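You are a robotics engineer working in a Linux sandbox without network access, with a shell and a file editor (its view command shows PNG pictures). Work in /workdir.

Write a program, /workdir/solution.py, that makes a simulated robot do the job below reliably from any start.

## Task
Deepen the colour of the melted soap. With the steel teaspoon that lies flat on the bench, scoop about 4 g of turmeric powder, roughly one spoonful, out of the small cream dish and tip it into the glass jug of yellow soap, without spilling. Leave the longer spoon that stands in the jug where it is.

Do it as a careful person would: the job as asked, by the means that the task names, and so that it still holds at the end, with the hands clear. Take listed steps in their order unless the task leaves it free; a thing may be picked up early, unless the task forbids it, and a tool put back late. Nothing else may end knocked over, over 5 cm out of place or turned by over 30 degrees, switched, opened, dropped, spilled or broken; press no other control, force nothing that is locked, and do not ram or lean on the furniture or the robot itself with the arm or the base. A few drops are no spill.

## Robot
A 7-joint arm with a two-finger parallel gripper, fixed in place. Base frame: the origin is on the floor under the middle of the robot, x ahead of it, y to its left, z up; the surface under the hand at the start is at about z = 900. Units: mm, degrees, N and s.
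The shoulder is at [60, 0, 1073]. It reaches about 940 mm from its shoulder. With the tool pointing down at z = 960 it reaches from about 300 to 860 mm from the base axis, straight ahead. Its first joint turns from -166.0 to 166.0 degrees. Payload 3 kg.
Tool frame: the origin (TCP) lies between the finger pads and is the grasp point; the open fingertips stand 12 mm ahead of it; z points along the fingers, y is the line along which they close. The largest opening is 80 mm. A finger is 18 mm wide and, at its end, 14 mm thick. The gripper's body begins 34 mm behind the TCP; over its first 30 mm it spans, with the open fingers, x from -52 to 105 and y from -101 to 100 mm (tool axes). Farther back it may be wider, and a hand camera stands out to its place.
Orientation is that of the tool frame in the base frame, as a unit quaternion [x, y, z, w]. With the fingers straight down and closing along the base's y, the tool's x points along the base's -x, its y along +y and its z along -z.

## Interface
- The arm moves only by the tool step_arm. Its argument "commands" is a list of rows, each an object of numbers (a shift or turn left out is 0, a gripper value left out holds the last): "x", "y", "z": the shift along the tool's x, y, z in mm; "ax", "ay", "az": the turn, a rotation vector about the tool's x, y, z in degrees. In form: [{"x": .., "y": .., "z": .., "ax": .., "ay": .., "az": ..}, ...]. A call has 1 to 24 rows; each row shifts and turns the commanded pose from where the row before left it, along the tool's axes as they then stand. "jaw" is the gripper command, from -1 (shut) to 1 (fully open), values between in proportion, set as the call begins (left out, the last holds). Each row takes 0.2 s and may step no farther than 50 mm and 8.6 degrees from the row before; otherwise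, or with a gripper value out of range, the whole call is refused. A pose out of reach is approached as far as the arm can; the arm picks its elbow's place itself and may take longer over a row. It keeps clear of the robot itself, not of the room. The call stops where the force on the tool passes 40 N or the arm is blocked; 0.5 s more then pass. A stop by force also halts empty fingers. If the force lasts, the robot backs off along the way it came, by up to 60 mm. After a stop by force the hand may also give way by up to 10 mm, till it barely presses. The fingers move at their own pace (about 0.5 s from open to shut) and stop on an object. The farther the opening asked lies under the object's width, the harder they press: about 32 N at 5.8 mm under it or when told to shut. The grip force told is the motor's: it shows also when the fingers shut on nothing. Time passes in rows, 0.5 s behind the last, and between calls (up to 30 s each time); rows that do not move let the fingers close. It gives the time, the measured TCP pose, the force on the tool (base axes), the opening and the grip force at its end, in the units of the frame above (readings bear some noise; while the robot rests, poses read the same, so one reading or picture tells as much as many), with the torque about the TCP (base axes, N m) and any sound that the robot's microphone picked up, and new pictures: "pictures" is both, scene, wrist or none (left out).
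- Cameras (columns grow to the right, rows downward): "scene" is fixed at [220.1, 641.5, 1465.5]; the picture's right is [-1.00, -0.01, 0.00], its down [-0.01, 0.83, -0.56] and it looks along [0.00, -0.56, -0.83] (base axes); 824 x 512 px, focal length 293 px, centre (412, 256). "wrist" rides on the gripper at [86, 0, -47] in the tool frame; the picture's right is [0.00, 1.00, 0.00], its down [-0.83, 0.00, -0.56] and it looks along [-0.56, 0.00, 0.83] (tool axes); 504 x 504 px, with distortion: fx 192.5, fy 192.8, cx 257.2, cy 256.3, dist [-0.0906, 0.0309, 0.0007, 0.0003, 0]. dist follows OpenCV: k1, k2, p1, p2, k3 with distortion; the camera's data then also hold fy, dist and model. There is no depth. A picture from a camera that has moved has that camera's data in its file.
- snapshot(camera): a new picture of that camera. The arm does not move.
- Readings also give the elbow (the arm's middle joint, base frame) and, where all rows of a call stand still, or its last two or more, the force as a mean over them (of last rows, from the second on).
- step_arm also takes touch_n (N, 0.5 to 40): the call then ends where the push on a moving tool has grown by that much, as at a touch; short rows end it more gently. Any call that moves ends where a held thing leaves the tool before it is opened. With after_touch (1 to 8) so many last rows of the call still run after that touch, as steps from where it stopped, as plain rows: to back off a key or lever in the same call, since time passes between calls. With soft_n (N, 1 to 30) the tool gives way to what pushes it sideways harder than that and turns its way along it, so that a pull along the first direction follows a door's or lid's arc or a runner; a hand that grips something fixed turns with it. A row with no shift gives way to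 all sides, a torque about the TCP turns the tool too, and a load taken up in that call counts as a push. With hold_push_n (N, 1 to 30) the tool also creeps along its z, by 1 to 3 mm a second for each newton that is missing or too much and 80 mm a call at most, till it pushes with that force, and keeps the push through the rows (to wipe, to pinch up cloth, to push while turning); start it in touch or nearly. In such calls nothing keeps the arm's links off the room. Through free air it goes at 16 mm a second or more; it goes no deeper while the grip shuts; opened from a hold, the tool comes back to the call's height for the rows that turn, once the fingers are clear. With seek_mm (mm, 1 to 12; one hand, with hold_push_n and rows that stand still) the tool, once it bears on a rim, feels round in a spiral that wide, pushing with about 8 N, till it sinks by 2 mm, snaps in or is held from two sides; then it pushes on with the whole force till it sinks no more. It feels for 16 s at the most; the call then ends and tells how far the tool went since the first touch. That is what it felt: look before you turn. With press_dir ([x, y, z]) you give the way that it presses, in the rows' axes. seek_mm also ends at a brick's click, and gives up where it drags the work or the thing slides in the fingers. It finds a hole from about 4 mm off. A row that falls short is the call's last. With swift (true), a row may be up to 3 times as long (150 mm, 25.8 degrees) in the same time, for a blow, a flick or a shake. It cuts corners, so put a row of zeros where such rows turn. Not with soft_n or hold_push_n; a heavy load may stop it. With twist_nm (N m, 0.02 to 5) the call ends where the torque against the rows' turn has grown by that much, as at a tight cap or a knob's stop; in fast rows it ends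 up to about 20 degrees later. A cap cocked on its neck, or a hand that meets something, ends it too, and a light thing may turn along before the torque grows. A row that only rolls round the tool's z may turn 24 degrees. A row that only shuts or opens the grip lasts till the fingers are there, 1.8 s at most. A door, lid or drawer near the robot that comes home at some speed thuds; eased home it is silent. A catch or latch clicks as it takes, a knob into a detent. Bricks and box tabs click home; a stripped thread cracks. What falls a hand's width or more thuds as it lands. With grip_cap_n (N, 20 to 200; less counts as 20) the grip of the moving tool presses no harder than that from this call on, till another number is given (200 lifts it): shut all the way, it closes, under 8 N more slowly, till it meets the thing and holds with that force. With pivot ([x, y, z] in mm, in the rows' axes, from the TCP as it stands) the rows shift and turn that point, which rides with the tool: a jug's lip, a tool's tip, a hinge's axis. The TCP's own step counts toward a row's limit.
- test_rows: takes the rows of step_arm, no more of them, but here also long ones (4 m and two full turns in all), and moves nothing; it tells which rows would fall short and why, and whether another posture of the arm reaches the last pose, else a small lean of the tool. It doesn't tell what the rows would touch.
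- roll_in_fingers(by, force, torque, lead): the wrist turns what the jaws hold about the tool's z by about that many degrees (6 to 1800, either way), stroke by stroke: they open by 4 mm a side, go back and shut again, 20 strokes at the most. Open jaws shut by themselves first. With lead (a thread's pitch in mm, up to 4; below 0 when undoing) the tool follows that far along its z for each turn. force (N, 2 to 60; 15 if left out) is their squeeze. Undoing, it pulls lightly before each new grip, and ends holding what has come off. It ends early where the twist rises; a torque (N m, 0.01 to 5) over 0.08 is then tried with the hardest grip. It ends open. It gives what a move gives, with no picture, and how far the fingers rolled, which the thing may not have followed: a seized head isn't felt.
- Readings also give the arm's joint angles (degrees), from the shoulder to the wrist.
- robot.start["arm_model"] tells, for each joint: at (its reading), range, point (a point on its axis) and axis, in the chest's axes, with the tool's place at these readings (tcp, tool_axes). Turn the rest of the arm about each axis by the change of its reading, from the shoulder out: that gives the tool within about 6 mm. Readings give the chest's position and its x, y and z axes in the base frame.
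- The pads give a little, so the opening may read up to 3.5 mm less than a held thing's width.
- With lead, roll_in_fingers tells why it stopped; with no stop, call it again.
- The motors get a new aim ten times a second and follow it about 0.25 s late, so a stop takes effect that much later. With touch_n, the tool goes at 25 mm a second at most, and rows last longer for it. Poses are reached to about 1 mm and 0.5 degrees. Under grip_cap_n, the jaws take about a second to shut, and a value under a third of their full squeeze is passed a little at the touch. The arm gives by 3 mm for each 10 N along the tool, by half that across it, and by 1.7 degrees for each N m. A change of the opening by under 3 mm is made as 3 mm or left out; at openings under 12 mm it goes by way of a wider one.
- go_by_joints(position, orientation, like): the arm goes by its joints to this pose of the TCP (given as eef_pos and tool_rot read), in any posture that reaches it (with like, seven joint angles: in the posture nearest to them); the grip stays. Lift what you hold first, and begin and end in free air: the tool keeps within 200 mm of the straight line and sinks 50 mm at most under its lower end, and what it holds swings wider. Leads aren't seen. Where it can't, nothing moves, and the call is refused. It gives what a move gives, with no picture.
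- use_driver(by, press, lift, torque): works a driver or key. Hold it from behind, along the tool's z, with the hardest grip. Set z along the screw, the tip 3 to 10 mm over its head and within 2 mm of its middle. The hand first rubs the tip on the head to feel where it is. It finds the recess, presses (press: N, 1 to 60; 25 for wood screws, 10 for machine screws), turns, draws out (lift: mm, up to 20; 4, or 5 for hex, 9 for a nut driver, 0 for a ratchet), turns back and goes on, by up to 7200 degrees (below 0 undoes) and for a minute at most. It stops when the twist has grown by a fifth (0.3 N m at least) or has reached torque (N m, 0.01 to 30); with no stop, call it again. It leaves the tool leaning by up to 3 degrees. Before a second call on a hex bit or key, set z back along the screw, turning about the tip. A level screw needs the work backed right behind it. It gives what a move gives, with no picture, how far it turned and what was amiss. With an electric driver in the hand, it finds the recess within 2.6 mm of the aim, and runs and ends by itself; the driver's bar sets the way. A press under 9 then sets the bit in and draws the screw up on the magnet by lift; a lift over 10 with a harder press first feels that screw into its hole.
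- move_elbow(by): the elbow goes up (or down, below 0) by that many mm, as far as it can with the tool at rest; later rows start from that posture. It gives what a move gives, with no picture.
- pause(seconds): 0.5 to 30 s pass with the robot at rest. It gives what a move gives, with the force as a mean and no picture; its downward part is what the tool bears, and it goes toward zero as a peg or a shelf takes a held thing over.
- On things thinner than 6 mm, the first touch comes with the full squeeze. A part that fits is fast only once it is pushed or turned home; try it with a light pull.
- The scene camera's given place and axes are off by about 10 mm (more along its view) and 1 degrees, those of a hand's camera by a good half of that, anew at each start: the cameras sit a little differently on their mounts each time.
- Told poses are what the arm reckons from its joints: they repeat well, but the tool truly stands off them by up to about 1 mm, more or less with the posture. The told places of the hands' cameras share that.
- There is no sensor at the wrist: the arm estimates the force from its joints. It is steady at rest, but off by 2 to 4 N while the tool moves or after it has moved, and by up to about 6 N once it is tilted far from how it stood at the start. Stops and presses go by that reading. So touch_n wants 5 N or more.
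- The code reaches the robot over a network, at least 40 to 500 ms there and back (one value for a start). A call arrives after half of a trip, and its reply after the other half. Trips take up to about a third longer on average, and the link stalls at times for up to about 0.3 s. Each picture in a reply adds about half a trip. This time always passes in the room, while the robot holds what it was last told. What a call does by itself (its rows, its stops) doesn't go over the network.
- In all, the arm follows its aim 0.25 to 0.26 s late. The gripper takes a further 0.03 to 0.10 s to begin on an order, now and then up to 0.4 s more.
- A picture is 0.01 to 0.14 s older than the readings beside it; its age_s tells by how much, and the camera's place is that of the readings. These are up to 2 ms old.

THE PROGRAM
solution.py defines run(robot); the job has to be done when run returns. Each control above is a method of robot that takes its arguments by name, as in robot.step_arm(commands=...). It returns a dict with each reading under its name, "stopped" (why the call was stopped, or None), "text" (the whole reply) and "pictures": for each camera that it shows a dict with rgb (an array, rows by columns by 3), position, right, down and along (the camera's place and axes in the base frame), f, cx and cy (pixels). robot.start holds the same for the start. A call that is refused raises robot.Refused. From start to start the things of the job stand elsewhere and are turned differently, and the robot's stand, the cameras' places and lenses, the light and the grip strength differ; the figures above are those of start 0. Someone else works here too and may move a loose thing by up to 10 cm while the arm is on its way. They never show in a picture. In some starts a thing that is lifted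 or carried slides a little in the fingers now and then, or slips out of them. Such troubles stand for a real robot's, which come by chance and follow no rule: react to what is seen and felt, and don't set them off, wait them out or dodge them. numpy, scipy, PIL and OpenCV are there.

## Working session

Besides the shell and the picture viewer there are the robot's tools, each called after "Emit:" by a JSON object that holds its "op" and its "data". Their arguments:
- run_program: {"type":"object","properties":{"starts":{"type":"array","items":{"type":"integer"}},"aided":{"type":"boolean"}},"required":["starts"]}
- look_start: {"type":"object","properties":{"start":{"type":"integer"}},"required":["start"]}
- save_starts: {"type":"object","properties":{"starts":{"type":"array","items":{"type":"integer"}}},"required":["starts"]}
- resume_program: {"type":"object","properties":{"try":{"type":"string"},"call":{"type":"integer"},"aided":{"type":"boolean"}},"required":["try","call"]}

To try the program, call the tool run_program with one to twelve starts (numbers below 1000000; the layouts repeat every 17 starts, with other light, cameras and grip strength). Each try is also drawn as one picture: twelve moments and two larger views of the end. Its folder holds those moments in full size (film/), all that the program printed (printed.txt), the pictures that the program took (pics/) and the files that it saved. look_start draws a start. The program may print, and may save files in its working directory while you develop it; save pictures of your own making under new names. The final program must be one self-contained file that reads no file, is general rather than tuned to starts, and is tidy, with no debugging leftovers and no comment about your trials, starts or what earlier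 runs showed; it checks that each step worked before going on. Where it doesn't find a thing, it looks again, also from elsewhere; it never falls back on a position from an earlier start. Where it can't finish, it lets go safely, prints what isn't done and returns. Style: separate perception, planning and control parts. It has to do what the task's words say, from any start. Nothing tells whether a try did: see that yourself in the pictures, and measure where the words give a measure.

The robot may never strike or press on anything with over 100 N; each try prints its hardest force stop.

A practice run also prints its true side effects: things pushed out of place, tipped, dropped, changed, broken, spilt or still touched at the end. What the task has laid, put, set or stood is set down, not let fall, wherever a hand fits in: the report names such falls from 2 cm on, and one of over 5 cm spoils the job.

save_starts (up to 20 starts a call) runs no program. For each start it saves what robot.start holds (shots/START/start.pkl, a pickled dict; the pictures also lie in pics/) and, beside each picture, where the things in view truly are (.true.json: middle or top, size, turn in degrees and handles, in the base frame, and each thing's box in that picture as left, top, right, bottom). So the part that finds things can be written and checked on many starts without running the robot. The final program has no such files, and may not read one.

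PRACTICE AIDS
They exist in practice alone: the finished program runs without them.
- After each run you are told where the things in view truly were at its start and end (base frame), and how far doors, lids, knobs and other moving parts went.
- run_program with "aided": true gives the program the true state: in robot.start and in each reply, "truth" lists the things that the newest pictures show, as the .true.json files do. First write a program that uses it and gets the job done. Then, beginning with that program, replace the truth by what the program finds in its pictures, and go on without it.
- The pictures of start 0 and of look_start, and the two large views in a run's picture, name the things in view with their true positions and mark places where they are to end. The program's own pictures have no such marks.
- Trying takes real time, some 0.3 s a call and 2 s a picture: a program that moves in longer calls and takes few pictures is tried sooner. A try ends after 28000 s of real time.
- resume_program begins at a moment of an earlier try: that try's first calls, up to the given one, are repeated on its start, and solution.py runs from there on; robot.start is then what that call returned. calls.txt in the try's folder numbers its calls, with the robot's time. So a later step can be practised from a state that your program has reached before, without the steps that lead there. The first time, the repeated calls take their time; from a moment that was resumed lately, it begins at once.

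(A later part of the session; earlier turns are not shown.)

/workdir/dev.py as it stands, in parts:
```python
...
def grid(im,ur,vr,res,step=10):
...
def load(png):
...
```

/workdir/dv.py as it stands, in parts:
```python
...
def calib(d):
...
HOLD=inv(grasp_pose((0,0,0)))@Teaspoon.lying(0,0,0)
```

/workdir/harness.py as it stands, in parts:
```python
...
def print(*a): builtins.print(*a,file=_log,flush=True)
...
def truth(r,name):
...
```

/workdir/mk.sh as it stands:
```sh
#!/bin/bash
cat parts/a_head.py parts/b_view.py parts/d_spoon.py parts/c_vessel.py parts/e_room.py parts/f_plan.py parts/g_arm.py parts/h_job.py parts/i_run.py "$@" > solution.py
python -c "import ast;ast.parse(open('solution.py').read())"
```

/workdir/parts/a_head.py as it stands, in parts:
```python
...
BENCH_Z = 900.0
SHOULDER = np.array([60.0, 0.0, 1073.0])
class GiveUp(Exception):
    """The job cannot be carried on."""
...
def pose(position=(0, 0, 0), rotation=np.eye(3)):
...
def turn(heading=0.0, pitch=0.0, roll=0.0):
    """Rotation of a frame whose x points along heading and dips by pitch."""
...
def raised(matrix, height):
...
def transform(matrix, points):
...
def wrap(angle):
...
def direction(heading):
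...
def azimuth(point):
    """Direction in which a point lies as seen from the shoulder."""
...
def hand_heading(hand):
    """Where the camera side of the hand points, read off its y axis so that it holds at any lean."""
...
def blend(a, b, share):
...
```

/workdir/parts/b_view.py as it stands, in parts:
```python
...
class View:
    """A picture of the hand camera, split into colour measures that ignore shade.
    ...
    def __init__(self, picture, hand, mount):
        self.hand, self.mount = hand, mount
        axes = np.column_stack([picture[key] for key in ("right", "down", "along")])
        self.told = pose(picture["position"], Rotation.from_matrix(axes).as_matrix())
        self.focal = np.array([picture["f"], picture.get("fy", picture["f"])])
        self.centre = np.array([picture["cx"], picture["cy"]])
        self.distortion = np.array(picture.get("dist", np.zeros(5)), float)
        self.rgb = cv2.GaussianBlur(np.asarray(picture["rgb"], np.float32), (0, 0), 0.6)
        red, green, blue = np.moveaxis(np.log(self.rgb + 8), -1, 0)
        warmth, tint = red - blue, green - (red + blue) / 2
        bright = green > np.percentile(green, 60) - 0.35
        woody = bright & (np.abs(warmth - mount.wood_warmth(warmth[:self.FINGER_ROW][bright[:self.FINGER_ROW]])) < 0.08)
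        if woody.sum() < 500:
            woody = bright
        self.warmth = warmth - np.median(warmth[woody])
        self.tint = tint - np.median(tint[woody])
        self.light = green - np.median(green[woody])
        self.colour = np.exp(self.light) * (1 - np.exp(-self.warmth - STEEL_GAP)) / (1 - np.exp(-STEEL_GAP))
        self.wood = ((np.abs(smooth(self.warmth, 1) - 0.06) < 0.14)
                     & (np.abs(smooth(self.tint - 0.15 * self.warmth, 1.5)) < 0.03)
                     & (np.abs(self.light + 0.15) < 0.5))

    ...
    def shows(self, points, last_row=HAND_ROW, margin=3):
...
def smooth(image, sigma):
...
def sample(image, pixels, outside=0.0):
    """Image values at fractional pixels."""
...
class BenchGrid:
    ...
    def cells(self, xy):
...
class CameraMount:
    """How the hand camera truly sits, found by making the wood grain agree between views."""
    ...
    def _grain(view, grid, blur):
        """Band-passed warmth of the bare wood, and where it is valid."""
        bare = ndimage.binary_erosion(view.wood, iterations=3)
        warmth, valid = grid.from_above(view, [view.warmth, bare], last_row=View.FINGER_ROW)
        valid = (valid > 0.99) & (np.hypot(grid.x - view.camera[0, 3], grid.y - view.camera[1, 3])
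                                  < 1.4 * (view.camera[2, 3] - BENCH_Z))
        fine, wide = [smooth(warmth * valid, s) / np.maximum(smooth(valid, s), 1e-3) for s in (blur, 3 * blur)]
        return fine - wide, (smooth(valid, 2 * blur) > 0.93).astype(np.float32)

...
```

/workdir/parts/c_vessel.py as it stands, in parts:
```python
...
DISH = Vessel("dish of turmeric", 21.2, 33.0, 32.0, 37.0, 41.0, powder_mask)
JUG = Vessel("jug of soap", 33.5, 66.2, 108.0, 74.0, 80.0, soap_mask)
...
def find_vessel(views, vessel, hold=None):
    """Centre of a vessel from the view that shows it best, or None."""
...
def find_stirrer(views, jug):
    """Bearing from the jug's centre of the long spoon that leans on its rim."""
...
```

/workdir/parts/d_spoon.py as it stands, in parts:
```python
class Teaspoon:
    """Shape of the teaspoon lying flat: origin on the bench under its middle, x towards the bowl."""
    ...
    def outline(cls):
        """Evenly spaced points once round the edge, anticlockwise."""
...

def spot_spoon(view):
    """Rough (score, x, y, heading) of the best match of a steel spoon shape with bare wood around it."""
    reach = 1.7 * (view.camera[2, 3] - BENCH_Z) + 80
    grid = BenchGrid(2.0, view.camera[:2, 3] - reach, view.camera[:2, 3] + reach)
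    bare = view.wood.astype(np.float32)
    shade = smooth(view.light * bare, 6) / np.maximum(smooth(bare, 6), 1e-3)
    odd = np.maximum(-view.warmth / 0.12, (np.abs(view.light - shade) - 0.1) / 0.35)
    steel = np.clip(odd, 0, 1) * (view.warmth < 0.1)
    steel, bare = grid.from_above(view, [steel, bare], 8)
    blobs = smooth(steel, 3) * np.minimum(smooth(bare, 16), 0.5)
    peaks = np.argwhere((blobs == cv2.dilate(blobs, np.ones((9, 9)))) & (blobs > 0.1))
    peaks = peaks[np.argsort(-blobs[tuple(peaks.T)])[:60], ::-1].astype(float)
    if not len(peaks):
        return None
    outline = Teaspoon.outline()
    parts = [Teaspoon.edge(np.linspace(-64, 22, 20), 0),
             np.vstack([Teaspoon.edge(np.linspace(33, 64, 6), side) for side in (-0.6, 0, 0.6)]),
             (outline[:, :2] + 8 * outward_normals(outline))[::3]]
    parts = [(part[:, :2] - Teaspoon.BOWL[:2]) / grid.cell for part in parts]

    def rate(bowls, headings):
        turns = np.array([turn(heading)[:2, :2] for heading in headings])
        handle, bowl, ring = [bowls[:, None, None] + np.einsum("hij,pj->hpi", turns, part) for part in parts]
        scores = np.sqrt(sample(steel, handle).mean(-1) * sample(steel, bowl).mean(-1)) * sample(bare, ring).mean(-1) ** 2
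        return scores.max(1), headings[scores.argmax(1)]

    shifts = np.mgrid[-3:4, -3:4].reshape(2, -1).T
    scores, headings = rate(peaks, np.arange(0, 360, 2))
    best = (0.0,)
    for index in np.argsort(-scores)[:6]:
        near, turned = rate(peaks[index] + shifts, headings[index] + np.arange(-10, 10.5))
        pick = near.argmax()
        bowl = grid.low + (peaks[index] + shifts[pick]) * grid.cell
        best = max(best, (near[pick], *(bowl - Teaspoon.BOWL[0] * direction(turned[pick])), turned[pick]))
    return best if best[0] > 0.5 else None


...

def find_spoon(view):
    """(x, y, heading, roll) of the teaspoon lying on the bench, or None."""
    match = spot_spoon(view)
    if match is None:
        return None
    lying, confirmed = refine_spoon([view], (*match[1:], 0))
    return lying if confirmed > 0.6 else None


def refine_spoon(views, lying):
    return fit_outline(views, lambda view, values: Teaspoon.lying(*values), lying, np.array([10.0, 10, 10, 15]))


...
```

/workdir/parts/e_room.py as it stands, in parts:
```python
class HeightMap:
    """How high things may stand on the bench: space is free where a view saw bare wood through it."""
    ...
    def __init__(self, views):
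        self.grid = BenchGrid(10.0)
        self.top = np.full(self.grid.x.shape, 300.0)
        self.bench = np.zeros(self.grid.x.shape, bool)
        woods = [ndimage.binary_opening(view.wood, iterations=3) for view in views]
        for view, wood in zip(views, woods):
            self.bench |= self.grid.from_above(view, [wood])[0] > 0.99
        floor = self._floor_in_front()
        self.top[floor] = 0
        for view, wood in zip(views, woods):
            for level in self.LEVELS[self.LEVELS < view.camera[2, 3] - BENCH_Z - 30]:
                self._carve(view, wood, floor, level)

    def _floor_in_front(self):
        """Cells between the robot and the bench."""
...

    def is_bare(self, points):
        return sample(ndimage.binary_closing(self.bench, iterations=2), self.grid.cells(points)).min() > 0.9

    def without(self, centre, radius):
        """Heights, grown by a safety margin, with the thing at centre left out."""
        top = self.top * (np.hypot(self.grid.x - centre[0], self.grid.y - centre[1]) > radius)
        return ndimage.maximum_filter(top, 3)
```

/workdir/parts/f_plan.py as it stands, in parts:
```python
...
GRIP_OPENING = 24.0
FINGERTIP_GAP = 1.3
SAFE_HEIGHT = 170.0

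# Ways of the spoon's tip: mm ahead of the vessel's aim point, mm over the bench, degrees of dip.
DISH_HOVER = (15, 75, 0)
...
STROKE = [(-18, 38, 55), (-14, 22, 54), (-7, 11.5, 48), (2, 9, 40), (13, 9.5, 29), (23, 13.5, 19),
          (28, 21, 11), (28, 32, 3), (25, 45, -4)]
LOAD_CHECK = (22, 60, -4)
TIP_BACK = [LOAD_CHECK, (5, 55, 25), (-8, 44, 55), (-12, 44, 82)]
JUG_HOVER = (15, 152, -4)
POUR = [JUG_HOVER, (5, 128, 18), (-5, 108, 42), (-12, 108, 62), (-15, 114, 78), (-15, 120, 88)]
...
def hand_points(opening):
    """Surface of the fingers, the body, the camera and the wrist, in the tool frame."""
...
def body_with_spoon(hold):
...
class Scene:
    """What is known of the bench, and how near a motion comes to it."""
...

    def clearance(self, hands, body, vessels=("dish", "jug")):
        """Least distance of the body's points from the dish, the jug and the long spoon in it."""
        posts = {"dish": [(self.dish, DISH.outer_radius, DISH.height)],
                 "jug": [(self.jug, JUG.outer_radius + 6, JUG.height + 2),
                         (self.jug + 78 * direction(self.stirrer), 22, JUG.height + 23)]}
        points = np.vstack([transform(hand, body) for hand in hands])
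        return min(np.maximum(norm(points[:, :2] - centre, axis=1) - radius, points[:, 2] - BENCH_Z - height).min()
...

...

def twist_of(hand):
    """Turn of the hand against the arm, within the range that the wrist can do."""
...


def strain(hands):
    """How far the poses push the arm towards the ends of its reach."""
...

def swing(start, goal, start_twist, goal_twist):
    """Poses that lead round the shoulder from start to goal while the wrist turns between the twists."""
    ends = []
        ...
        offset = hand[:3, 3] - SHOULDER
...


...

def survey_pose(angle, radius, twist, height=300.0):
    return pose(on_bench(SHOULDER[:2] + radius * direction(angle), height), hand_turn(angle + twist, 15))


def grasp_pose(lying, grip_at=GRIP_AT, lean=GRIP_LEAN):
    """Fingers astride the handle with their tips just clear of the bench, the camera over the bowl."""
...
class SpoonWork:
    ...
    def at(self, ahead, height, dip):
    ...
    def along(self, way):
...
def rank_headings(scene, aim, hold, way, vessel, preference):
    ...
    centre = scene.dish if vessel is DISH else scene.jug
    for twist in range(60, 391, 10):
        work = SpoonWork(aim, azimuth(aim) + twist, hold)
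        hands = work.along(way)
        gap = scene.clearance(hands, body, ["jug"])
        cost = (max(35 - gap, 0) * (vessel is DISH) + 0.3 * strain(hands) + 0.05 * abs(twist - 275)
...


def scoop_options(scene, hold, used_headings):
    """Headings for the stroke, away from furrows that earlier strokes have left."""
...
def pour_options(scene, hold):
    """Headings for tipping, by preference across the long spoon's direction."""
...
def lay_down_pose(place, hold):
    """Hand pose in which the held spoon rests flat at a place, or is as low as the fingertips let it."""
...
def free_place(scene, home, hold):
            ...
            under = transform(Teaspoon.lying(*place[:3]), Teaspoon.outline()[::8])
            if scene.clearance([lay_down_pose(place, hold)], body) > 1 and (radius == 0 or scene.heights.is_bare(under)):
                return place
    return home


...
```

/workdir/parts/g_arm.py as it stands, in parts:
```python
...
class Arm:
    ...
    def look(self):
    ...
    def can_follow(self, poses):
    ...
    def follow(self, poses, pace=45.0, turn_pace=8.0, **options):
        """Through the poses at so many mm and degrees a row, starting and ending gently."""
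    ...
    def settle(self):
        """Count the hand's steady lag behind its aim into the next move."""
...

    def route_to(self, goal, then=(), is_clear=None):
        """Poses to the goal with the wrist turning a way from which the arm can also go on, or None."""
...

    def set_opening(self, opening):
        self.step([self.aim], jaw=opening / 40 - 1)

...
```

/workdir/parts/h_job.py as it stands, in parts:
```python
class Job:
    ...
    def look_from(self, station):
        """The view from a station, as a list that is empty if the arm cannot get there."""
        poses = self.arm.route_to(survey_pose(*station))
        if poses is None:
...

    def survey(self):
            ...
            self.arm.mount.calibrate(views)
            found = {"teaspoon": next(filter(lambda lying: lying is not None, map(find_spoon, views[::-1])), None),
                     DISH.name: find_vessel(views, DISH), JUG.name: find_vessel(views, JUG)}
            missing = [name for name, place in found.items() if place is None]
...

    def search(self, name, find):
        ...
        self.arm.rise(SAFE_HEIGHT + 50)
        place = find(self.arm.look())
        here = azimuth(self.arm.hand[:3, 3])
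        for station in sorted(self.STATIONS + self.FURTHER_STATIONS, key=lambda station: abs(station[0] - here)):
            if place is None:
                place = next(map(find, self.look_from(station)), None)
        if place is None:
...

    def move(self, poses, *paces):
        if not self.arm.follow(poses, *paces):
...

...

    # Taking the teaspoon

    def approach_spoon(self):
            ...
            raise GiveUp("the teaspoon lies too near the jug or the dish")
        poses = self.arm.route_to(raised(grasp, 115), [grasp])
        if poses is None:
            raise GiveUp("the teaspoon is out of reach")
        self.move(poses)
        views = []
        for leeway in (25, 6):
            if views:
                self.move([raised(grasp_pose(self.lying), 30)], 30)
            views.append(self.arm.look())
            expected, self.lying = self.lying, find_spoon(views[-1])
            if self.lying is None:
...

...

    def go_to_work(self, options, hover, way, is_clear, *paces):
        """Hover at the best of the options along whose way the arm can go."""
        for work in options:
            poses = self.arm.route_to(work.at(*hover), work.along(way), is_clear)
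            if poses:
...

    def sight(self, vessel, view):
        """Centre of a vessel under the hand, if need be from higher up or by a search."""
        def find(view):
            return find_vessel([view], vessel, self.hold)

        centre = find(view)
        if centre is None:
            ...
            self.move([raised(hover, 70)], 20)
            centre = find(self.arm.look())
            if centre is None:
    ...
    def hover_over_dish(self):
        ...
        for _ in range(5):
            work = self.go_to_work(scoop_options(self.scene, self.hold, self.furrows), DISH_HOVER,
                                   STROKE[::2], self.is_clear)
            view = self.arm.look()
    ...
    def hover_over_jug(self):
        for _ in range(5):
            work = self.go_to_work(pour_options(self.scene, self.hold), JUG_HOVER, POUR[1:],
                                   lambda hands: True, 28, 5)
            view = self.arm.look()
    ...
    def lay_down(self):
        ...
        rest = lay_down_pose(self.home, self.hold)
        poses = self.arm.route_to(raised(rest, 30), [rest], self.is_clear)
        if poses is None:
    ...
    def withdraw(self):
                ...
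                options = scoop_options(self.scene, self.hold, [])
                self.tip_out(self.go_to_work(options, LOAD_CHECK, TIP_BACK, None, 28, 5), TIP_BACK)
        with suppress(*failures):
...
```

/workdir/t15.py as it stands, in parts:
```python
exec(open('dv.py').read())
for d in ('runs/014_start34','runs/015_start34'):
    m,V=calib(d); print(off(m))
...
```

Emit:
{"op": "save_starts", "data": {"starts": [100,101,102,103,104,105,106,107,108,109,110,111,112,113,114,115,116,117,118,119]}}

```text
shots/100: start.pkl, pics/000_scene.true.json, pics/000_wrist.true.json
shots/101: start.pkl, pics/000_scene.true.json, pics/000_wrist.true.json
shots/102: start.pkl, pics/000_scene.true.json, pics/000_wrist.true.json
shots/103: start.pkl, pics/000_scene.true.json, pics/000_wrist.true.json
shots/104: start.pkl, pics/000_scene.true.json, pics/000_wrist.true.json
shots/105: start.pkl, pics/000_scene.true.json, pics/000_wrist.true.json
shots/106: start.pkl, pics/000_scene.true.json, pics/000_wrist.true.json
shots/107: start.pkl, pics/000_scene.true.json, pics/000_wrist.true.json
shots/108: start.pkl, pics/000_scene.true.json, pics/000_wrist.true.json
shots/109: start.pkl, pics/000_scene.true.json, pics/000_wrist.true.json
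shots/110: start.pkl, pics/000_scene.true.json, pics/000_wrist.true.json
shots/111: start.pkl, pics/000_scene.true.json, pics/000_wrist.true.json
shots/112: start.pkl, pics/000_scene.true.json, pics/000_wrist.true.json
shots/113: start.pkl, pics/000_scene.true.json, pics/000_wrist.true.json
shots/114: start.pkl, pics/000_scene.true.json, pics/000_wrist.true.json
shots/115: start.pkl, pics/000_scene.true.json, pics/000_wrist.true.json
shots/116: start.pkl, pics/000_scene.true.json, pics/000_wrist.true.json
shots/117: start.pkl, pics/000_scene.true.json, pics/000_wrist.true.json
shots/118: start.pkl, pics/000_scene.true.json, pics/000_wrist.true.json
shots/119: start.pkl, pics/000_scene.true.json, pics/000_wrist.true.json
```

Emit:
{"op": "save_starts", "data": {"starts": [120,121,122,123,124,125,126,127,128,129,130,131,132,133,134,135,136,137,138,139]}}

```text
shots/120: start.pkl, pics/000_scene.true.json, pics/000_wrist.true.json
shots/121: start.pkl, pics/000_scene.true.json, pics/000_wrist.true.json
shots/122: start.pkl, pics/000_scene.true.json, pics/000_wrist.true.json
shots/123: start.pkl, pics/000_scene.true.json, pics/000_wrist.true.json
shots/124: start.pkl, pics/000_scene.true.json, pics/000_wrist.true.json
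shots/125: start.pkl, pics/000_scene.true.json, pics/000_wrist.true.json
shots/126: start.pkl, pics/000_scene.true.json, pics/000_wrist.true.json
shots/127: start.pkl, pics/000_scene.true.json, pics/000_wrist.true.json
shots/128: start.pkl, pics/000_scene.true.json, pics/000_wrist.true.json
shots/129: start.pkl, pics/000_scene.true.json, pics/000_wrist.true.json
shots/130: start.pkl, pics/000_scene.true.json, pics/000_wrist.true.json
shots/131: start.pkl, pics/000_scene.true.json, pics/000_wrist.true.json
shots/132: start.pkl, pics/000_scene.true.json, pics/000_wrist.true.json
shots/133: start.pkl, pics/000_scene.true.json, pics/000_wrist.true.json
shots/134: start.pkl, pics/000_scene.true.json, pics/000_wrist.true.json
shots/135: start.pkl, pics/000_scene.true.json, pics/000_wrist.true.json
shots/136: start.pkl, pics/000_scene.true.json, pics/000_wrist.true.json
shots/137: start.pkl, pics/000_scene.true.json, pics/000_wrist.true.json
shots/138: start.pkl, pics/000_scene.true.json, pics/000_wrist.true.json
shots/139: start.pkl, pics/000_scene.true.json, pics/000_wrist.true.json
```

Emit:
{"op": "save_starts", "data": {"starts": [140,141,142,143,144,145,146,147,148,149,150,151,152,153,154,155,156,157,158,159]}}

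```text
shots/140: start.pkl, pics/000_scene.true.json, pics/000_wrist.true.json
shots/141: start.pkl, pics/000_scene.true.json, pics/000_wrist.true.json
shots/142: start.pkl, pics/000_scene.true.json, pics/000_wrist.true.json
shots/143: start.pkl, pics/000_scene.true.json, pics/000_wrist.true.json
shots/144: start.pkl, pics/000_scene.true.json, pics/000_wrist.true.json
shots/145: start.pkl, pics/000_scene.true.json, pics/000_wrist.true.json
shots/146: start.pkl, pics/000_scene.true.json, pics/000_wrist.true.json
shots/147: start.pkl, pics/000_scene.true.json, pics/000_wrist.true.json
shots/148: start.pkl, pics/000_scene.true.json, pics/000_wrist.true.json
shots/149: start.pkl, pics/000_scene.true.json, pics/000_wrist.true.json
shots/150: start.pkl, pics/000_scene.true.json, pics/000_wrist.true.json
shots/151: start.pkl, pics/000_scene.true.json, pics/000_wrist.true.json
shots/152: start.pkl, pics/000_scene.true.json, pics/000_wrist.true.json
shots/153: start.pkl, pics/000_scene.true.json, pics/000_wrist.true.json
shots/154: start.pkl, pics/000_scene.true.json, pics/000_wrist.true.json
shots/155: start.pkl, pics/000_scene.true.json, pics/000_wrist.true.json
shots/156: start.pkl, pics/000_scene.true.json, pics/000_wrist.true.json
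shots/157: start.pkl, pics/000_scene.true.json, pics/000_wrist.true.json
shots/158: start.pkl, pics/000_scene.true.json, pics/000_wrist.true.json
shots/159: start.pkl, pics/000_scene.true.json, pics/000_wrist.true.json
```

```bash
cd /workdir && cat > t16.py <<'EOF'
exec(open('dv.py').read())
rows=[]
for s in list(range(17))+list(range(100,160)):
    st=pickle.load(open(f'shots/{s}/start.pkl','rb')); m=CameraMount()
    v=View(st['pictures']['wrist'],pose(st['eef_pos'],Rotation.from_quat(st['tool_rot']).as_matrix()),m)
    r,g,b=np.moveaxis(np.log(v.rgb+8),-1,0); w=v.wood.copy(); w[296:]=False
    rows.append((s,np.median((r-b)[w]),np.median((g-(r+b)/2)[w]),np.median(v.rgb[...,0][w]),(v.rgb[:296,:,0]>250).mean(),w[:296].mean(),np.std((v.warmth-smooth(v.warmth,2))[w]),st['pictures']['wrist']['f']))
R=np.array(rows); print(np.percentile(R,[0,5,50,95,100],axis=0).round(3).tolist())
for k,n in ((1,'warm'),(2,'tint'),(3,'red'),(4,'clip'),(5,'woodfrac'),(6,'noise')):
    o=np.argsort(R[:,k]); print(n,[(int(R[i,0]),round(R[i,k],3)) for i in list(o[:4])+list(o[-4:])])
EOF
python t16.py
```

```text
[[0.0, 0.128, 0.006, 145.275, 0.0, 0.285, 0.007, 192.5], [3.8, 0.168, 0.014, 160.779, 0.0, 0.309, 0.007, 192.5], [121.0, 0.24, 0.036, 188.372, 0.0, 0.507, 0.009, 192.5], [155.2, 0.302, 0.051, 216.722, 0.0, 0.682, 0.011, 192.5], [159.0, 0.327, 0.068, 227.693, 0.01, 0.813, 0.012, 192.5]]
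warm [(8, np.float64(0.128)), (100, np.float64(0.152)), (10, np.float64(0.164)), (154, np.float64(0.166)), (105, np.float64(0.303)), (142, np.float64(0.305)), (110, np.float64(0.316)), (123, np.float64(0.327))]
tint [(121, np.float64(0.006)), (112, np.float64(0.014)), (153, np.float64(0.014)), (144, np.float64(0.014)), (141, np.float64(0.054)), (104, np.float64(0.055)), (127, np.float64(0.056)), (139, np.float64(0.068))]
red [(159, np.float64(145.275)), (129, np.float64(148.7)), (121, np.float64(150.187)), (102, np.float64(158.419)), (157, np.float64(219.133)), (118, np.float64(221.629)), (153, np.float64(226.116)), (146, np.float64(227.693))]
clip [(1, np.float64(0.0)), (2, np.float64(0.0)), (3, np.float64(0.0)), (5, np.float64(0.0)), (138, np.float64(0.0)), (0, np.float64(0.0)), (118, np.float64(0.001)), (153, np.float64(0.01))]
woodfrac [(5, np.float64(0.285)), (108, np.float64(0.298)), (140, np.float64(0.304)), (156, np.float64(0.305)), (129, np.float64(0.716)), (106, np.float64(0.746)), (121, np.float64(0.8)), (144, np.float64(0.813))]
noise [(121, np.float64(0.007)), (6, np.float64(0.007)), (131, np.float64(0.007)), (100, np.float64(0.007)), (13, np.float64(0.011)), (148, np.float64(0.011)), (129, np.float64(0.011)), (5, np.float64(0.012))]
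```

```bash
cd /workdir && python - <<'EOF'
p='parts/b_view.py'; s=open(p).read()
s=s.replace('''        self.light = green - np.median(green[woody])
''','''        self.light = green - np.median(green[woody])
        self.glare = ndimage.binary_opening((self.rgb[..., 0] > 250) & (self.rgb[..., 2] < 243), iterations=2)
        paled = self.glare & (self.warmth < 0)
        self.warmth[paled] = self.tint[paled] = 0
''')
s=s.replace("bare = ndimage.binary_erosion(view.wood, iterations=3)","bare = ndimage.binary_erosion(view.wood & ~view.glare, iterations=3)")
open(p,'w').write(s)

p='parts/d_spoon.py'; s=open(p).read()
s=s.replace('''def spot_spoon(view):
    """Rough (score, x, y, heading) of the best match of a steel spoon shape with bare wood around it."""''','''def spot_spoons(view):
    """Rough (score, x, y, heading) of the best matches of a steel spoon shape with bare wood around it."""''')
s=s.replace('''    if not len(peaks):
        return None
''','''    if not len(peaks):
        return []
''')
s=s.replace('''    best = (0.0,)
    for index in np.argsort(-scores)[:6]:''','''    matches = []
    for index in np.argsort(-scores)[:8]:''')
s=s.replace('''        best = max(best, (near[pick], *(bowl - Teaspoon.BOWL[0] * direction(turned[pick])), turned[pick]))
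    return best if best[0] > 0.5 else None''','''        matches.append((near[pick], *(bowl - Teaspoon.BOWL[0] * direction(turned[pick])), turned[pick]))
    return sorted((match for match in matches if match[0] > 0.5), reverse=True)[:4]''')
old=s[s.index("def find_spoon(view):"):s.index("def refine_spoon")]
s=s.replace(old,'''def find_spoon(views):
    """(x, y, heading, roll) of the teaspoon lying on the bench, from the view that shows it best, or None."""
    best, best_rating = None, 0.52
    for view in views:
        for score, *place in spot_spoons(view):
            if score > best_rating:
                lying, confirmed = refine_spoon([view], (*place, 0))
                if score * confirmed > best_rating and abs(lying[3]) < 35:
                    best, best_rating = lying, score * confirmed
    return best


''')
open(p,'w').write(s)
EOF
cat > t14.py <<'EOF'
exec(open('dv.py').read())
from multiprocessing import Pool
def one(d):
    m,V=calib(d); out=[]
    for v in V:
        if v.tag not in('lookfrom','approachspoon','search') or 'teaspoon' not in v.truth: continue
        t=v.truth['teaspoon']; c=np.array(t['centre']); 
        if c[2]>920: continue
        vis=v.shows(transform(Teaspoon.lying(c[0],c[1],t['yaw']),Teaspoon.outline()),296).all()
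        R=[(mt[0],*refine_spoon([v],(*mt[1:],0))) for mt in spot_spoons(v)]
        good=[s*q for s,l,q in R if norm(l[:2]-c[:2])<8 and abs(wrap(l[2]-t['yaw']))<8]
        bad=[s*q for s,l,q in R if not(norm(l[:2]-c[:2])<8 and abs(wrap(l[2]-t['yaw']))<8) and abs(l[3])<35]
        out.append(('%.0f'%(100*max(good)) if good else 'MISS' if vis else '.')+('(%.0f)'%(100*max(bad)) if bad and max(bad)>.3 else ''))
    S=[v for v in V if v.tag=='lookfrom'][:4]
    t=S[1].truth; dish=find_vessel(S,DISH); jug=find_vessel(S,JUG); y=t['glass measuring jug']['yaw']
    return d[5:]+' agr%.2f '%m.agreement+' '.join(out)+' | %s %s'%(dish-t['small dish']['centre'][:2],jug-t['glass measuring jug']['centre'][:2]-20.5*direction(y))
D=sorted(glob.glob('runs/014_start*'))+['runs/015_start%d'%s for s in (43,44,46,47,48,49)]+sorted(glob.glob('runs/012_start*')) if len(sys.argv)<2 else sys.argv[1:]
with Pool(2) as p:
    for r in p.map(one,D): print(r)
EOF
time python t14.py
```

```text
014_start34 agr0.93 . 90 93 88(36) 89 95 96(37) | [-3.9   2.49] [-2.58  1.34]
014_start36 agr0.93 . 90 92 76(37) 96 42 96 98 96 99 99 97 | [-0.53 -0.71] [ 0.59 -1.42]
014_start37 agr0.95 . 92 89 82 91 95 90 | [-0.06 -0.2 ] [ 0.46 -0.37]
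014_start38 agr0.97 . 90 94 83 96 . 97 97 90 96 89 96(33) | [1.31 0.99] [ 3.12 -0.09]
014_start39 agr0.97 . 67 80 68(32) 88 86 82 | [1.1  0.83] [ 2.38 -0.71]
014_start40 agr0.90 . 37 87 45 97 97 95 | [ 1.83 -0.56] [ 2.96 -1.49]
014_start41 agr0.96 . . 86 59 98 97 96 98 96 98 94 96 | [ 1.09 -0.38] [ 1.05 -2.35]
014_start42 agr0.94 61 70 91 72 76 72 76 | [ 0.09 -2.31] [-1.88 -3.17]
015_start43 agr0.96 . 75 87 78(33) 94 92 93 91 43 95(33) 90 . 81 48 . . . | [-1.44  0.  ] [-1.69 -1.09]
015_start44 agr0.88 .(38) .(41) 90 . 92 96 | [-0.13 -0.66] [ 1.64 -2.17]
015_start46 agr0.96 . 86 89 86 92 71 | [ 0.76 -0.83] [ 1.45 -2.63]
015_start47 agr0.90 . 81 88 75 96 93 | [-0.08  1.68] [ 0.76 -0.8 ]
015_start48 agr0.93 . 81 75 38 97 92 | [-1.5   0.29] [-0.93 -2.04]
015_start49 agr0.97 . 86 96 92 93 . 90 . . . | [ 1.5 -0.6] [ 2.19 -1.93]
012_start1 agr0.93 86 91 82 96 92 91 | [1.55 1.39] [0.63 0.1 ]
012_start16 agr0.89 . 79 79 54 94 95 94 | [0.95 0.55] [ 1.32 -0.01]
real	0m21.106s
user	0m38.815s
sys	0m1.790s
```

```bash
cd /workdir && cat > t17.py <<'EOF'
exec(open('dv.py').read())
ims=[]
for d in ('runs/014_start34','runs/015_start47','runs/014_start36','runs/015_start43','runs/014_start42','runs/012_start16'):
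    m,V=calib(d); H=HeightMap(V[:4])
    im=cv2.applyColorMap((np.clip(H.top,0,200)*1.275).astype(np.uint8),cv2.COLORMAP_JET); im[H.bench&(H.top==0)]=(255,255,255)
    im=cv2.resize(im,None,fx=4,fy=4,interpolation=cv2.INTER_NEAREST)
    for n,t in V[1].truth.items():
        if n in('teaspoon','small dish','glass measuring jug','kitchen scale'): cv2.circle(im,tuple((H.grid.cells(t['centre'])*4+2).astype(int)),5,(0,0,0),2)
    im=im[::-1][:480,120:]; im=im.copy(); cv2.putText(im,d[5:],(5,20),0,.6,(255,255,255),2); ims.append(im)
cv2.imwrite('v/a.png',np.vstack([np.hstack(ims[:3]),np.hstack(ims[3:])]))
EOF
python t17.py
```

```text
(no output)
```

View /workdir/v/a.png

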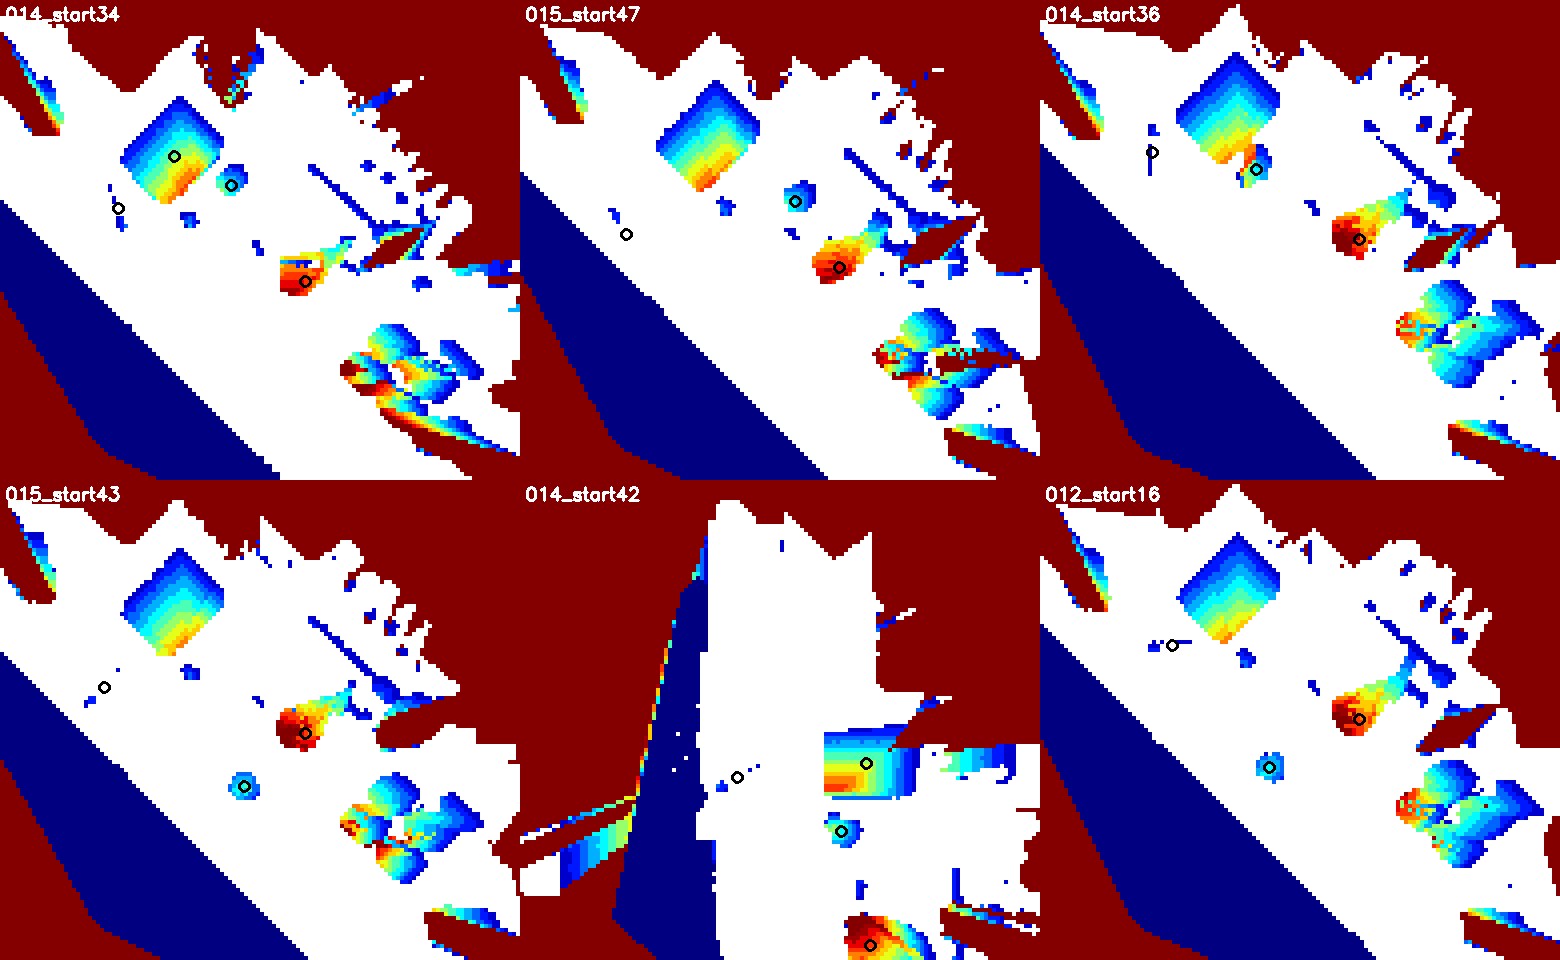

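```bash
cd /workdir && python - <<'EOF'
import json,glob,pickle,numpy as np
for d in ('runs/014_start36','runs/012_start16','runs/014_start42'):
    T={}
    for f in sorted(glob.glob(d+'/snap*.pkl')):
        for t in pickle.load(open(f,'rb'))[1].get('truth',[]): T.setdefault(t['name'],t)
    print(d)
    for n,t in T.items():
        if d.endswith('36') or n in('microwave','kitchen scale','teaspoon'): print('  ',n,t['centre'],t.get('size'),t['yaw'])
EOF
grep -E "look [0-9]+ (approach|search)" runs/014_start3[68]/log.txt | cut -c1-120 | awk '{print $1,$6,$7,$8,$9,$10}' | uniq
```

```text
runs/014_start36
   teaspoon [76.0, 714.0, 907.0] [140.0, 29.0, 14.0] 83.0
   small dish [335.0, 670.0, 916.0] [81.0, 81.0, 32.0] 138.0
   glass measuring jug [593.0, 496.0, 954.0] [220.0, 159.0, 109.0] 151.0
   soap mould [728.0, 269.0, 914.0] [81.0, 59.0, 29.0] -45.0
   stirring spoon [602.0, 531.0, 965.0] [163.0, 32.0, 10.0] -147.0
runs/014_start36/log.txt: [76.0, 714.0, 907.0], 83.0, 0)
runs/014_start36/log.txt: [90.0, 657.0, 907.0], 83.0, 18)
runs/014_start36/log.txt: [95.0, 622.0, 907.0], 81.0, 13)
runs/014_start36/log.txt: [97.0, 622.0, 907.0], 81.0, 0)
runs/014_start36/log.txt: [97.0, 622.0, 907.0], 81.0, 5)
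runs/014_start38/log.txt: [179.0, 568.0, 907.0], 100.0, 0)
runs/014_start38/log.txt: [120.0, 638.0, 907.0], 93.0, 18)
runs/014_start38/log.txt: [118.0, 639.0, 907.0], 94.0, 0)
runs/014_start38/log.txt: [118.0, 639.0, 907.0], 93.0, 5)Traceback (most recent call last):
  File "<stdin>", line 8, in <module>
KeyError: 'yaw'
```

```bash
cd /workdir && python - <<'EOF'
import json,glob,pickle,numpy as np
for d in ('runs/014_start36',):
    T={}
    for f in sorted(glob.glob(d+'/snap*.pkl')):
        for t in pickle.load(open(f,'rb'))[1].get('truth',[]): T.setdefault(t['name'],t)
    print(d)
    for n,t in T.items():
        print('  ',n,t.get('centre'),t.get('size'),t.get('yaw'))
EOF
```

```text
runs/014_start36
   teaspoon [76.0, 714.0, 907.0] [140.0, 29.0, 14.0] 83.0
   small dish [335.0, 670.0, 916.0] [81.0, 81.0, 32.0] 138.0
   glass measuring jug [593.0, 496.0, 954.0] [220.0, 159.0, 109.0] 151.0
   soap mould [728.0, 269.0, 914.0] [81.0, 59.0, 29.0] -45.0
   stirring spoon [602.0, 531.0, 965.0] [163.0, 32.0, 10.0] -147.0
   kitchen scale tare button [243.0, 710.0, 919.0] None None
   kitchen scale [265.0, 810.0, 909.0] [170.0, 220.0, 18.0] -45.0
   melting jug [552.0, 877.0, 972.0] [173.0, 120.0, 145.0] -15.0
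   wooden spatula [711.0, 682.0, 906.0] [297.0, 57.0, 11.0] -43.0
   honey jar [700.0, 863.0, 948.0] [70.0, 70.0, 96.0] -35.0
   lemongrass oil bottle [680.0, 556.0, 939.0] [33.0, 33.0, 79.0] -35.0
   black bottle cap [746.0, 537.0, 908.0] [22.0, 22.0, 16.0] -45.0
   alcohol spray bottle [877.0, 488.0, 961.0] [39.0, 39.0, 123.0] -45.0
   probe thermometer [932.0, 341.0, 908.0] [225.0, 28.0, 16.0] -45.0
   ramekin [997.0, 559.0, 923.0] [90.0, 88.0, 46.0] -45.0
```

```bash
cd /workdir && python - <<'EOF'
p='parts/e_room.py'; s=open(p).read()
s=s.replace('''        floor = self._floor_in_front()
''','''        self.room = ndimage.distance_transform_edt(ndimage.binary_closing(self.bench, iterations=2), self.grid.cell)
        floor = self._floor_in_front()
''')
old=s[s.index("    def is_bare"):s.index("    def without")]
s=s.replace(old,'''    def room_at(self, points):
        """How far the bare bench reaches round each point."""
        return sample(self.room, self.grid.cells(points))

''')
old=s[s.index("    def without"):]
s=s.replace(old,'''    def tops_at(self, points, centre, radius):
        """Heights under the points, grown by a safety margin, with the thing at centre left out."""
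        top = self.top * (np.hypot(self.grid.x - centre[0], self.grid.y - centre[1]) > radius)
        return sample(ndimage.maximum_filter(top, 3), self.grid.cells(points), 300.0)
''')
open(p,'w').write(s)

p='parts/f_plan.py'; s=open(p).read()
s=s.replace('''SAFE_HEIGHT = 170.0
''','''LOW_HEIGHT = 45.0
SAFE_HEIGHT = 170.0
EASY_TWISTS = (75.0, 375.0)
''')
old=s[s.index("    def clearance(self, hands"):s.index("def twist_of")]
s=s.replace(old,'''    def posts(self, with_dish=True):
        """(centre, radius, height) of the jug, the long spoon in it and the dish."""
        return [(self.jug, JUG.outer_radius + 6, JUG.height + 2),
                (self.jug + 78 * direction(self.stirrer), 22, JUG.height + 23),
                (self.dish, DISH.outer_radius, DISH.height)][:2 + with_dish]

    def clearance(self, hands, body, with_dish=True):
        """Least distance of the body's points from the posts."""
        points = np.vstack([transform(hand, body) for hand in hands])
        return min(np.maximum(norm(points[:, :2] - centre, axis=1) - radius, points[:, 2] - BENCH_Z - height).min()
                   for centre, radius, height in self.posts(with_dish))

    def intrusion(self, hands, body, ignore):
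        """Mean depth of the body's points in space that was not seen to be free, at its worst pose."""
        points = np.array([transform(hand, body) for hand in hands])
        return np.maximum(BENCH_Z + self.heights.tops_at(points, *ignore) - points[..., 2], 0).mean(1).max()

    def lifted_over(self, hands, body):
        """The poses of a swing, each raised just so far that the body passes over everything."""
        points = np.array([transform(hand, body) for hand in hands])
        tops = self.heights.tops_at(points, self.dish, 70)
        for centre, radius, height in self.posts():
            tops = np.maximum(tops, (height + 10) * (norm(points[..., :2] - centre, axis=-1) < radius + 15))
        heights = np.array([hand[2, 3] for hand in hands]) - BENCH_Z
        needed = np.clip(heights + (BENCH_Z + tops + 5 - points[..., 2]).max(1), LOW_HEIGHT, SAFE_HEIGHT)
        needed = ndimage.uniform_filter1d(ndimage.maximum_filter1d(needed, 5), 3)
        return [raised(hand, lift) for hand, lift in zip(hands, np.maximum(needed - heights, 0))]

    def carrying_risk(self, hands, hold):
        """Grows with the length of a carry, its height and its nearness to the bench's edge and to things."""
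        places = np.array([(hand @ hold)[:3, 3] for hand in hands])
        risks = 30 + places[:, 2] - BENCH_Z + 2 * np.maximum(80 - self.heights.room_at(places), 0)
        return norm(np.diff(places, axis=0), axis=1) @ risks[1:] / 100 + 10 * strain(hands)


''')
old=s[s.index("def swing("):s.index("def survey_pose")]
s=s.replace(old,'''def swing(start, goal, twists, bow=0.0):
    """Poses that lead round the shoulder from start to goal, bowed outwards, while the wrist turns between the twists."""
    ends = []
    for hand, twist in zip((start, goal), twists):
        offset = hand[:3, 3] - SHOULDER
        ends.append(np.array([azimuth(hand[:3, 3]), norm(offset[:2]), offset[2], twist]))
    tilts = [pose(rotation=turn(-hand_heading(hand)) @ hand[:3, :3]) for hand in (start, goal)]
    poses = []
    for share in np.linspace(0, 1, 21):
        angle, radius, height, twist = ends[0] + share * (ends[1] - ends[0])
        position = SHOULDER + np.append((radius + bow * np.sin(np.pi * share)) * direction(angle), height)
        poses.append(pose(position, turn(angle + twist)) @ blend(*tilts, share))
    return poses


def crossings(start, goal, twists, scene, hold):
    """Swings from over the start to over the goal: low and over bare bench with the spoon, else above everything."""
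    if hold is None:
        return [swing(*(raised(hand, max(BENCH_Z + SAFE_HEIGHT - hand[2, 3], 0)) for hand in (start, goal)), twists)]
    swings = [scene.lifted_over(swing(start, goal, twists, bow), body_with_spoon(hold))
              for bow in (0, -50, 50, -100, 100, -150, -200)]
    best = min(swings, key=lambda hands: scene.carrying_risk([start] + hands + [goal], hold))
    return [best] if best is swings[0] else [best, swings[0]]


def routes(start, start_twist, goal, scene, hold):
    """Ways up, across and down, the best first.

    Near the ends of the wrist's range the arm cannot rise far, so the hand
    does that part of its turn on the way up or down, where there is room for it.
    """
    body = hand_points(GRIP_OPENING) if hold is None else body_with_spoon(hold)
    for goal_twist in twist_of(goal) + np.array([0, 360, -360]):
        twists = (start_twist, goal_twist)
        if 10 < goal_twist < 440:
            for chosen in dict.fromkeys([tuple(np.clip(twists, *EASY_TWISTS)), twists]):
                for across in crossings(start, goal, chosen, scene, hold):
                    legs = [blend(*leg, share) for leg in ((start, across[0]), (across[-1], goal))
                            for share in (0.25, 0.5, 0.75)]
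                    if chosen == twists or scene is None or scene.clearance(legs, body) > 5:
                        yield across + [goal]


''')
s=s.replace('gap = scene.clearance(hands, body, ["jug"])','gap = scene.clearance(hands, body, with_dish=False)')
s=s.replace("for twist in range(60, 391, 10):","for twist in range(75, 376, 10):")
s=s.replace('''            if scene.clearance([lay_down_pose(place, hold)], body) > 1 and (radius == 0 or scene.heights.is_bare(under)):
''','''            bare = radius == 0 or scene.heights.room_at(under).min() > 9
            if bare and scene.clearance([lay_down_pose(place, hold)], body) > 1:
''')
open(p,'w').write(s)

p='parts/g_arm.py'; s=open(p).read()
old=s[s.index("    def route_to"):s.index("    def set_opening")]
s=s.replace(old,'')
open(p,'w').write(s)

p='parts/h_job.py'; s=open(p).read()
s=s.replace("self.arm.route_to(survey_pose(*station))","self.route_to(survey_pose(*station))")
s=s.replace('''{"teaspoon": next(filter(lambda lying: lying is not None, map(find_spoon, views[::-1])), None),
                     DISH.name''','''{"teaspoon": find_spoon(views), DISH.name''')
s=s.replace('''        place = find(self.arm.look())
''','''        place = find([self.arm.look()])
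''')
s=s.replace("place = next(map(find, self.look_from(station)), None)","place = find(self.look_from(station))")
old=s[s.index("    def move(self, poses"):s.index("    # Taking the teaspoon")]
s=s.replace(old,'''    def route_to(self, goal, then=()):
        """The best route to the goal from whose end the arm can also go on through then, or None."""
        for poses in routes(self.arm.aim, self.arm.twist, goal, self.scene, self.hold if self.arm.holding else None):
            if self.arm.can_follow(poses[:-1:4] + [goal, *then]):
                return poses
        return None

    def move(self, poses, *paces, **options):
        if not self.arm.follow(poses, *paces, **options):
            raise GiveUp("the arm was stopped on its way")
        self.arm.settle()

''')
s=s.replace('''        poses = self.arm.route_to(raised(grasp, 115), [grasp])
        if poses is None:
            raise GiveUp("the teaspoon is out of reach")
        self.move(poses)
''','''        poses = self.route_to(raised(grasp, 30), [grasp, raised(grasp, 35)])
        if poses is None:
            raise GiveUp("the teaspoon is out of reach")
        self.move(poses[:-1])
''')
s=s.replace("self.move([raised(grasp_pose(self.lying), 30)], 30)","self.move([raised(grasp_pose(self.lying), 30)], 30, touch_n=15)")
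s=s.replace("find_spoon(views[-1])","find_spoon(views[-1:])")
s=s.replace("def go_to_work(self, options, hover, way, is_clear, *paces):","def go_to_work(self, options, hover, way, *paces):")
s=s.replace("self.arm.route_to(work.at(*hover), work.along(way), is_clear)","self.route_to(work.at(*hover), work.along(way))")
s=s.replace('''        def find(view):
            return find_vessel([view], vessel, self.hold)

        centre = find(view)''','''        def find(views):
            return find_vessel(views, vessel, self.hold)

        centre = find([view])''')
s=s.replace("centre = find(self.arm.look())","centre = find([self.arm.look()])")
s=s.replace('''DISH_HOVER,
                                   STROKE[::2], self.is_clear)''','''DISH_HOVER, STROKE[::2])''')
s=s.replace('''JUG_HOVER, POUR[1:],
                                   lambda hands: True, 28, 5)''','''JUG_HOVER, POUR[1:], 28, 5)''')
s=s.replace("self.arm.route_to(raised(rest, 30), [rest], self.is_clear)","self.route_to(raised(rest, 30), [rest])")
s=s.replace("LOAD_CHECK, TIP_BACK, None, 28, 5)","LOAD_CHECK, TIP_BACK, 28, 5)")
open(p,'w').write(s)
EOF
cat > t18.py <<'EOF'
exec(open('dv.py').read())
ims=[]
for d in ('runs/014_start34','runs/015_start47','runs/014_start36','runs/015_start43','runs/014_start42','runs/012_start16'):
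    m,V=calib(d); S=V[:4]; H=HeightMap(S); jug=find_vessel(S,JUG); sc=Scene(find_vessel(S,DISH),jug,find_stirrer(S,jug),H); l=find_spoon(S)
    im=cv2.applyColorMap((np.clip(H.top,0,200)*1.275).astype(np.uint8),cv2.COLORMAP_JET); im[H.bench&(H.top==0)]=(255,255,255)
    im=cv2.resize(im,None,fx=4,fy=4,interpolation=cv2.INTER_NEAREST)
    g=raised(grasp_pose(l),35); t0=time.time(); w=scoop_options(sc,HOLD,[])[0]; p=pour_options(sc,HOLD)[0]
    a=raised(w.at(*LOAD_CHECK),92)
    for (s,e),c in (((g,w.at(*DISH_HOVER)),(0,0,0)),((a,p.at(*JUG_HOVER)),(255,0,255)),((p.at(*JUG_HOVER),g),(0,160,0))):
        r=next(routes(s,twist_of(s),e,sc,HOLD)); print(d[5:],'%.0f>%.0f'%(twist_of(s),twist_of(e)),[int(h[2,3]-900) for h in r[::2]],'%.1f'%(time.time()-t0))
        cv2.polylines(im,[(H.grid.cells(np.array([(h@HOLD)[:3,3] for h in r]))*4+2).astype(np.int32)],False,c,2)
    im=im[::-1][:480,120:]; im=im.copy(); cv2.putText(im,d[5:],(5,20),0,.6,(255,255,255),2); ims.append(im)
cv2.imwrite('v/a.png',np.vstack([np.hstack(ims[:3]),np.hstack(ims[3:])]))
EOF
python t18.py
```

```text
014_start34 197>91 [128, 128, 107, 58, 61, 64, 67, 70, 79, 79, 79] 0.1
014_start34 91>258 [150, 150, 150, 150, 150, 150, 150, 150, 170, 170, 170] 0.1
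014_start34 258>197 [170, 170, 147, 120, 110, 100, 109, 146, 146, 137, 124] 0.1
015_start47 389>279 [49, 52, 55, 58, 61, 70, 126, 143, 146, 146, 136] 0.1
015_start47 279>268 [150, 150, 150, 150, 150, 158, 170, 170, 170, 170, 170] 0.1
015_start47 268>389 [170, 170, 158, 120, 110, 100, 90, 80, 70, 59, 49] 0.1
014_start36 354>91 [49, 52, 55, 58, 61, 64, 67, 70, 73, 76, 79] 0.1
014_start36 91>259 [150, 150, 150, 161, 170, 170, 170, 170, 170, 170, 170] 0.1
014_start36 259>354 [170, 170, 158, 120, 110, 100, 90, 80, 70, 59, 49] 0.1
015_start43 139>307 [49, 52, 55, 58, 61, 64, 67, 70, 73, 76, 79] 0.1
015_start43 308>258 [150, 150, 150, 150, 150, 157, 170, 170, 170, 170, 170] 0.1
015_start43 258>139 [170, 170, 158, 120, 110, 100, 90, 80, 70, 59, 49] 0.1
014_start42 160>366 [64, 63, 55, 58, 61, 64, 67, 70, 73, 76, 79] 0.1
014_start42 366>220 [150, 150, 150, 150, 150, 170, 170, 170, 170, 170, 170] 0.1
014_start42 220>160 [170, 170, 170, 144, 110, 100, 90, 80, 70, 63, 64] 0.1
012_start16 111>266 [82, 82, 71, 58, 61, 64, 67, 70, 73, 76, 79] 0.1
012_start16 267>259 [150, 150, 150, 150, 150, 170, 170, 170, 170, 170, 170] 0.1
012_start16 259>111 [170, 170, 140, 120, 110, 100, 90, 104, 116, 116, 116] 0.1
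```

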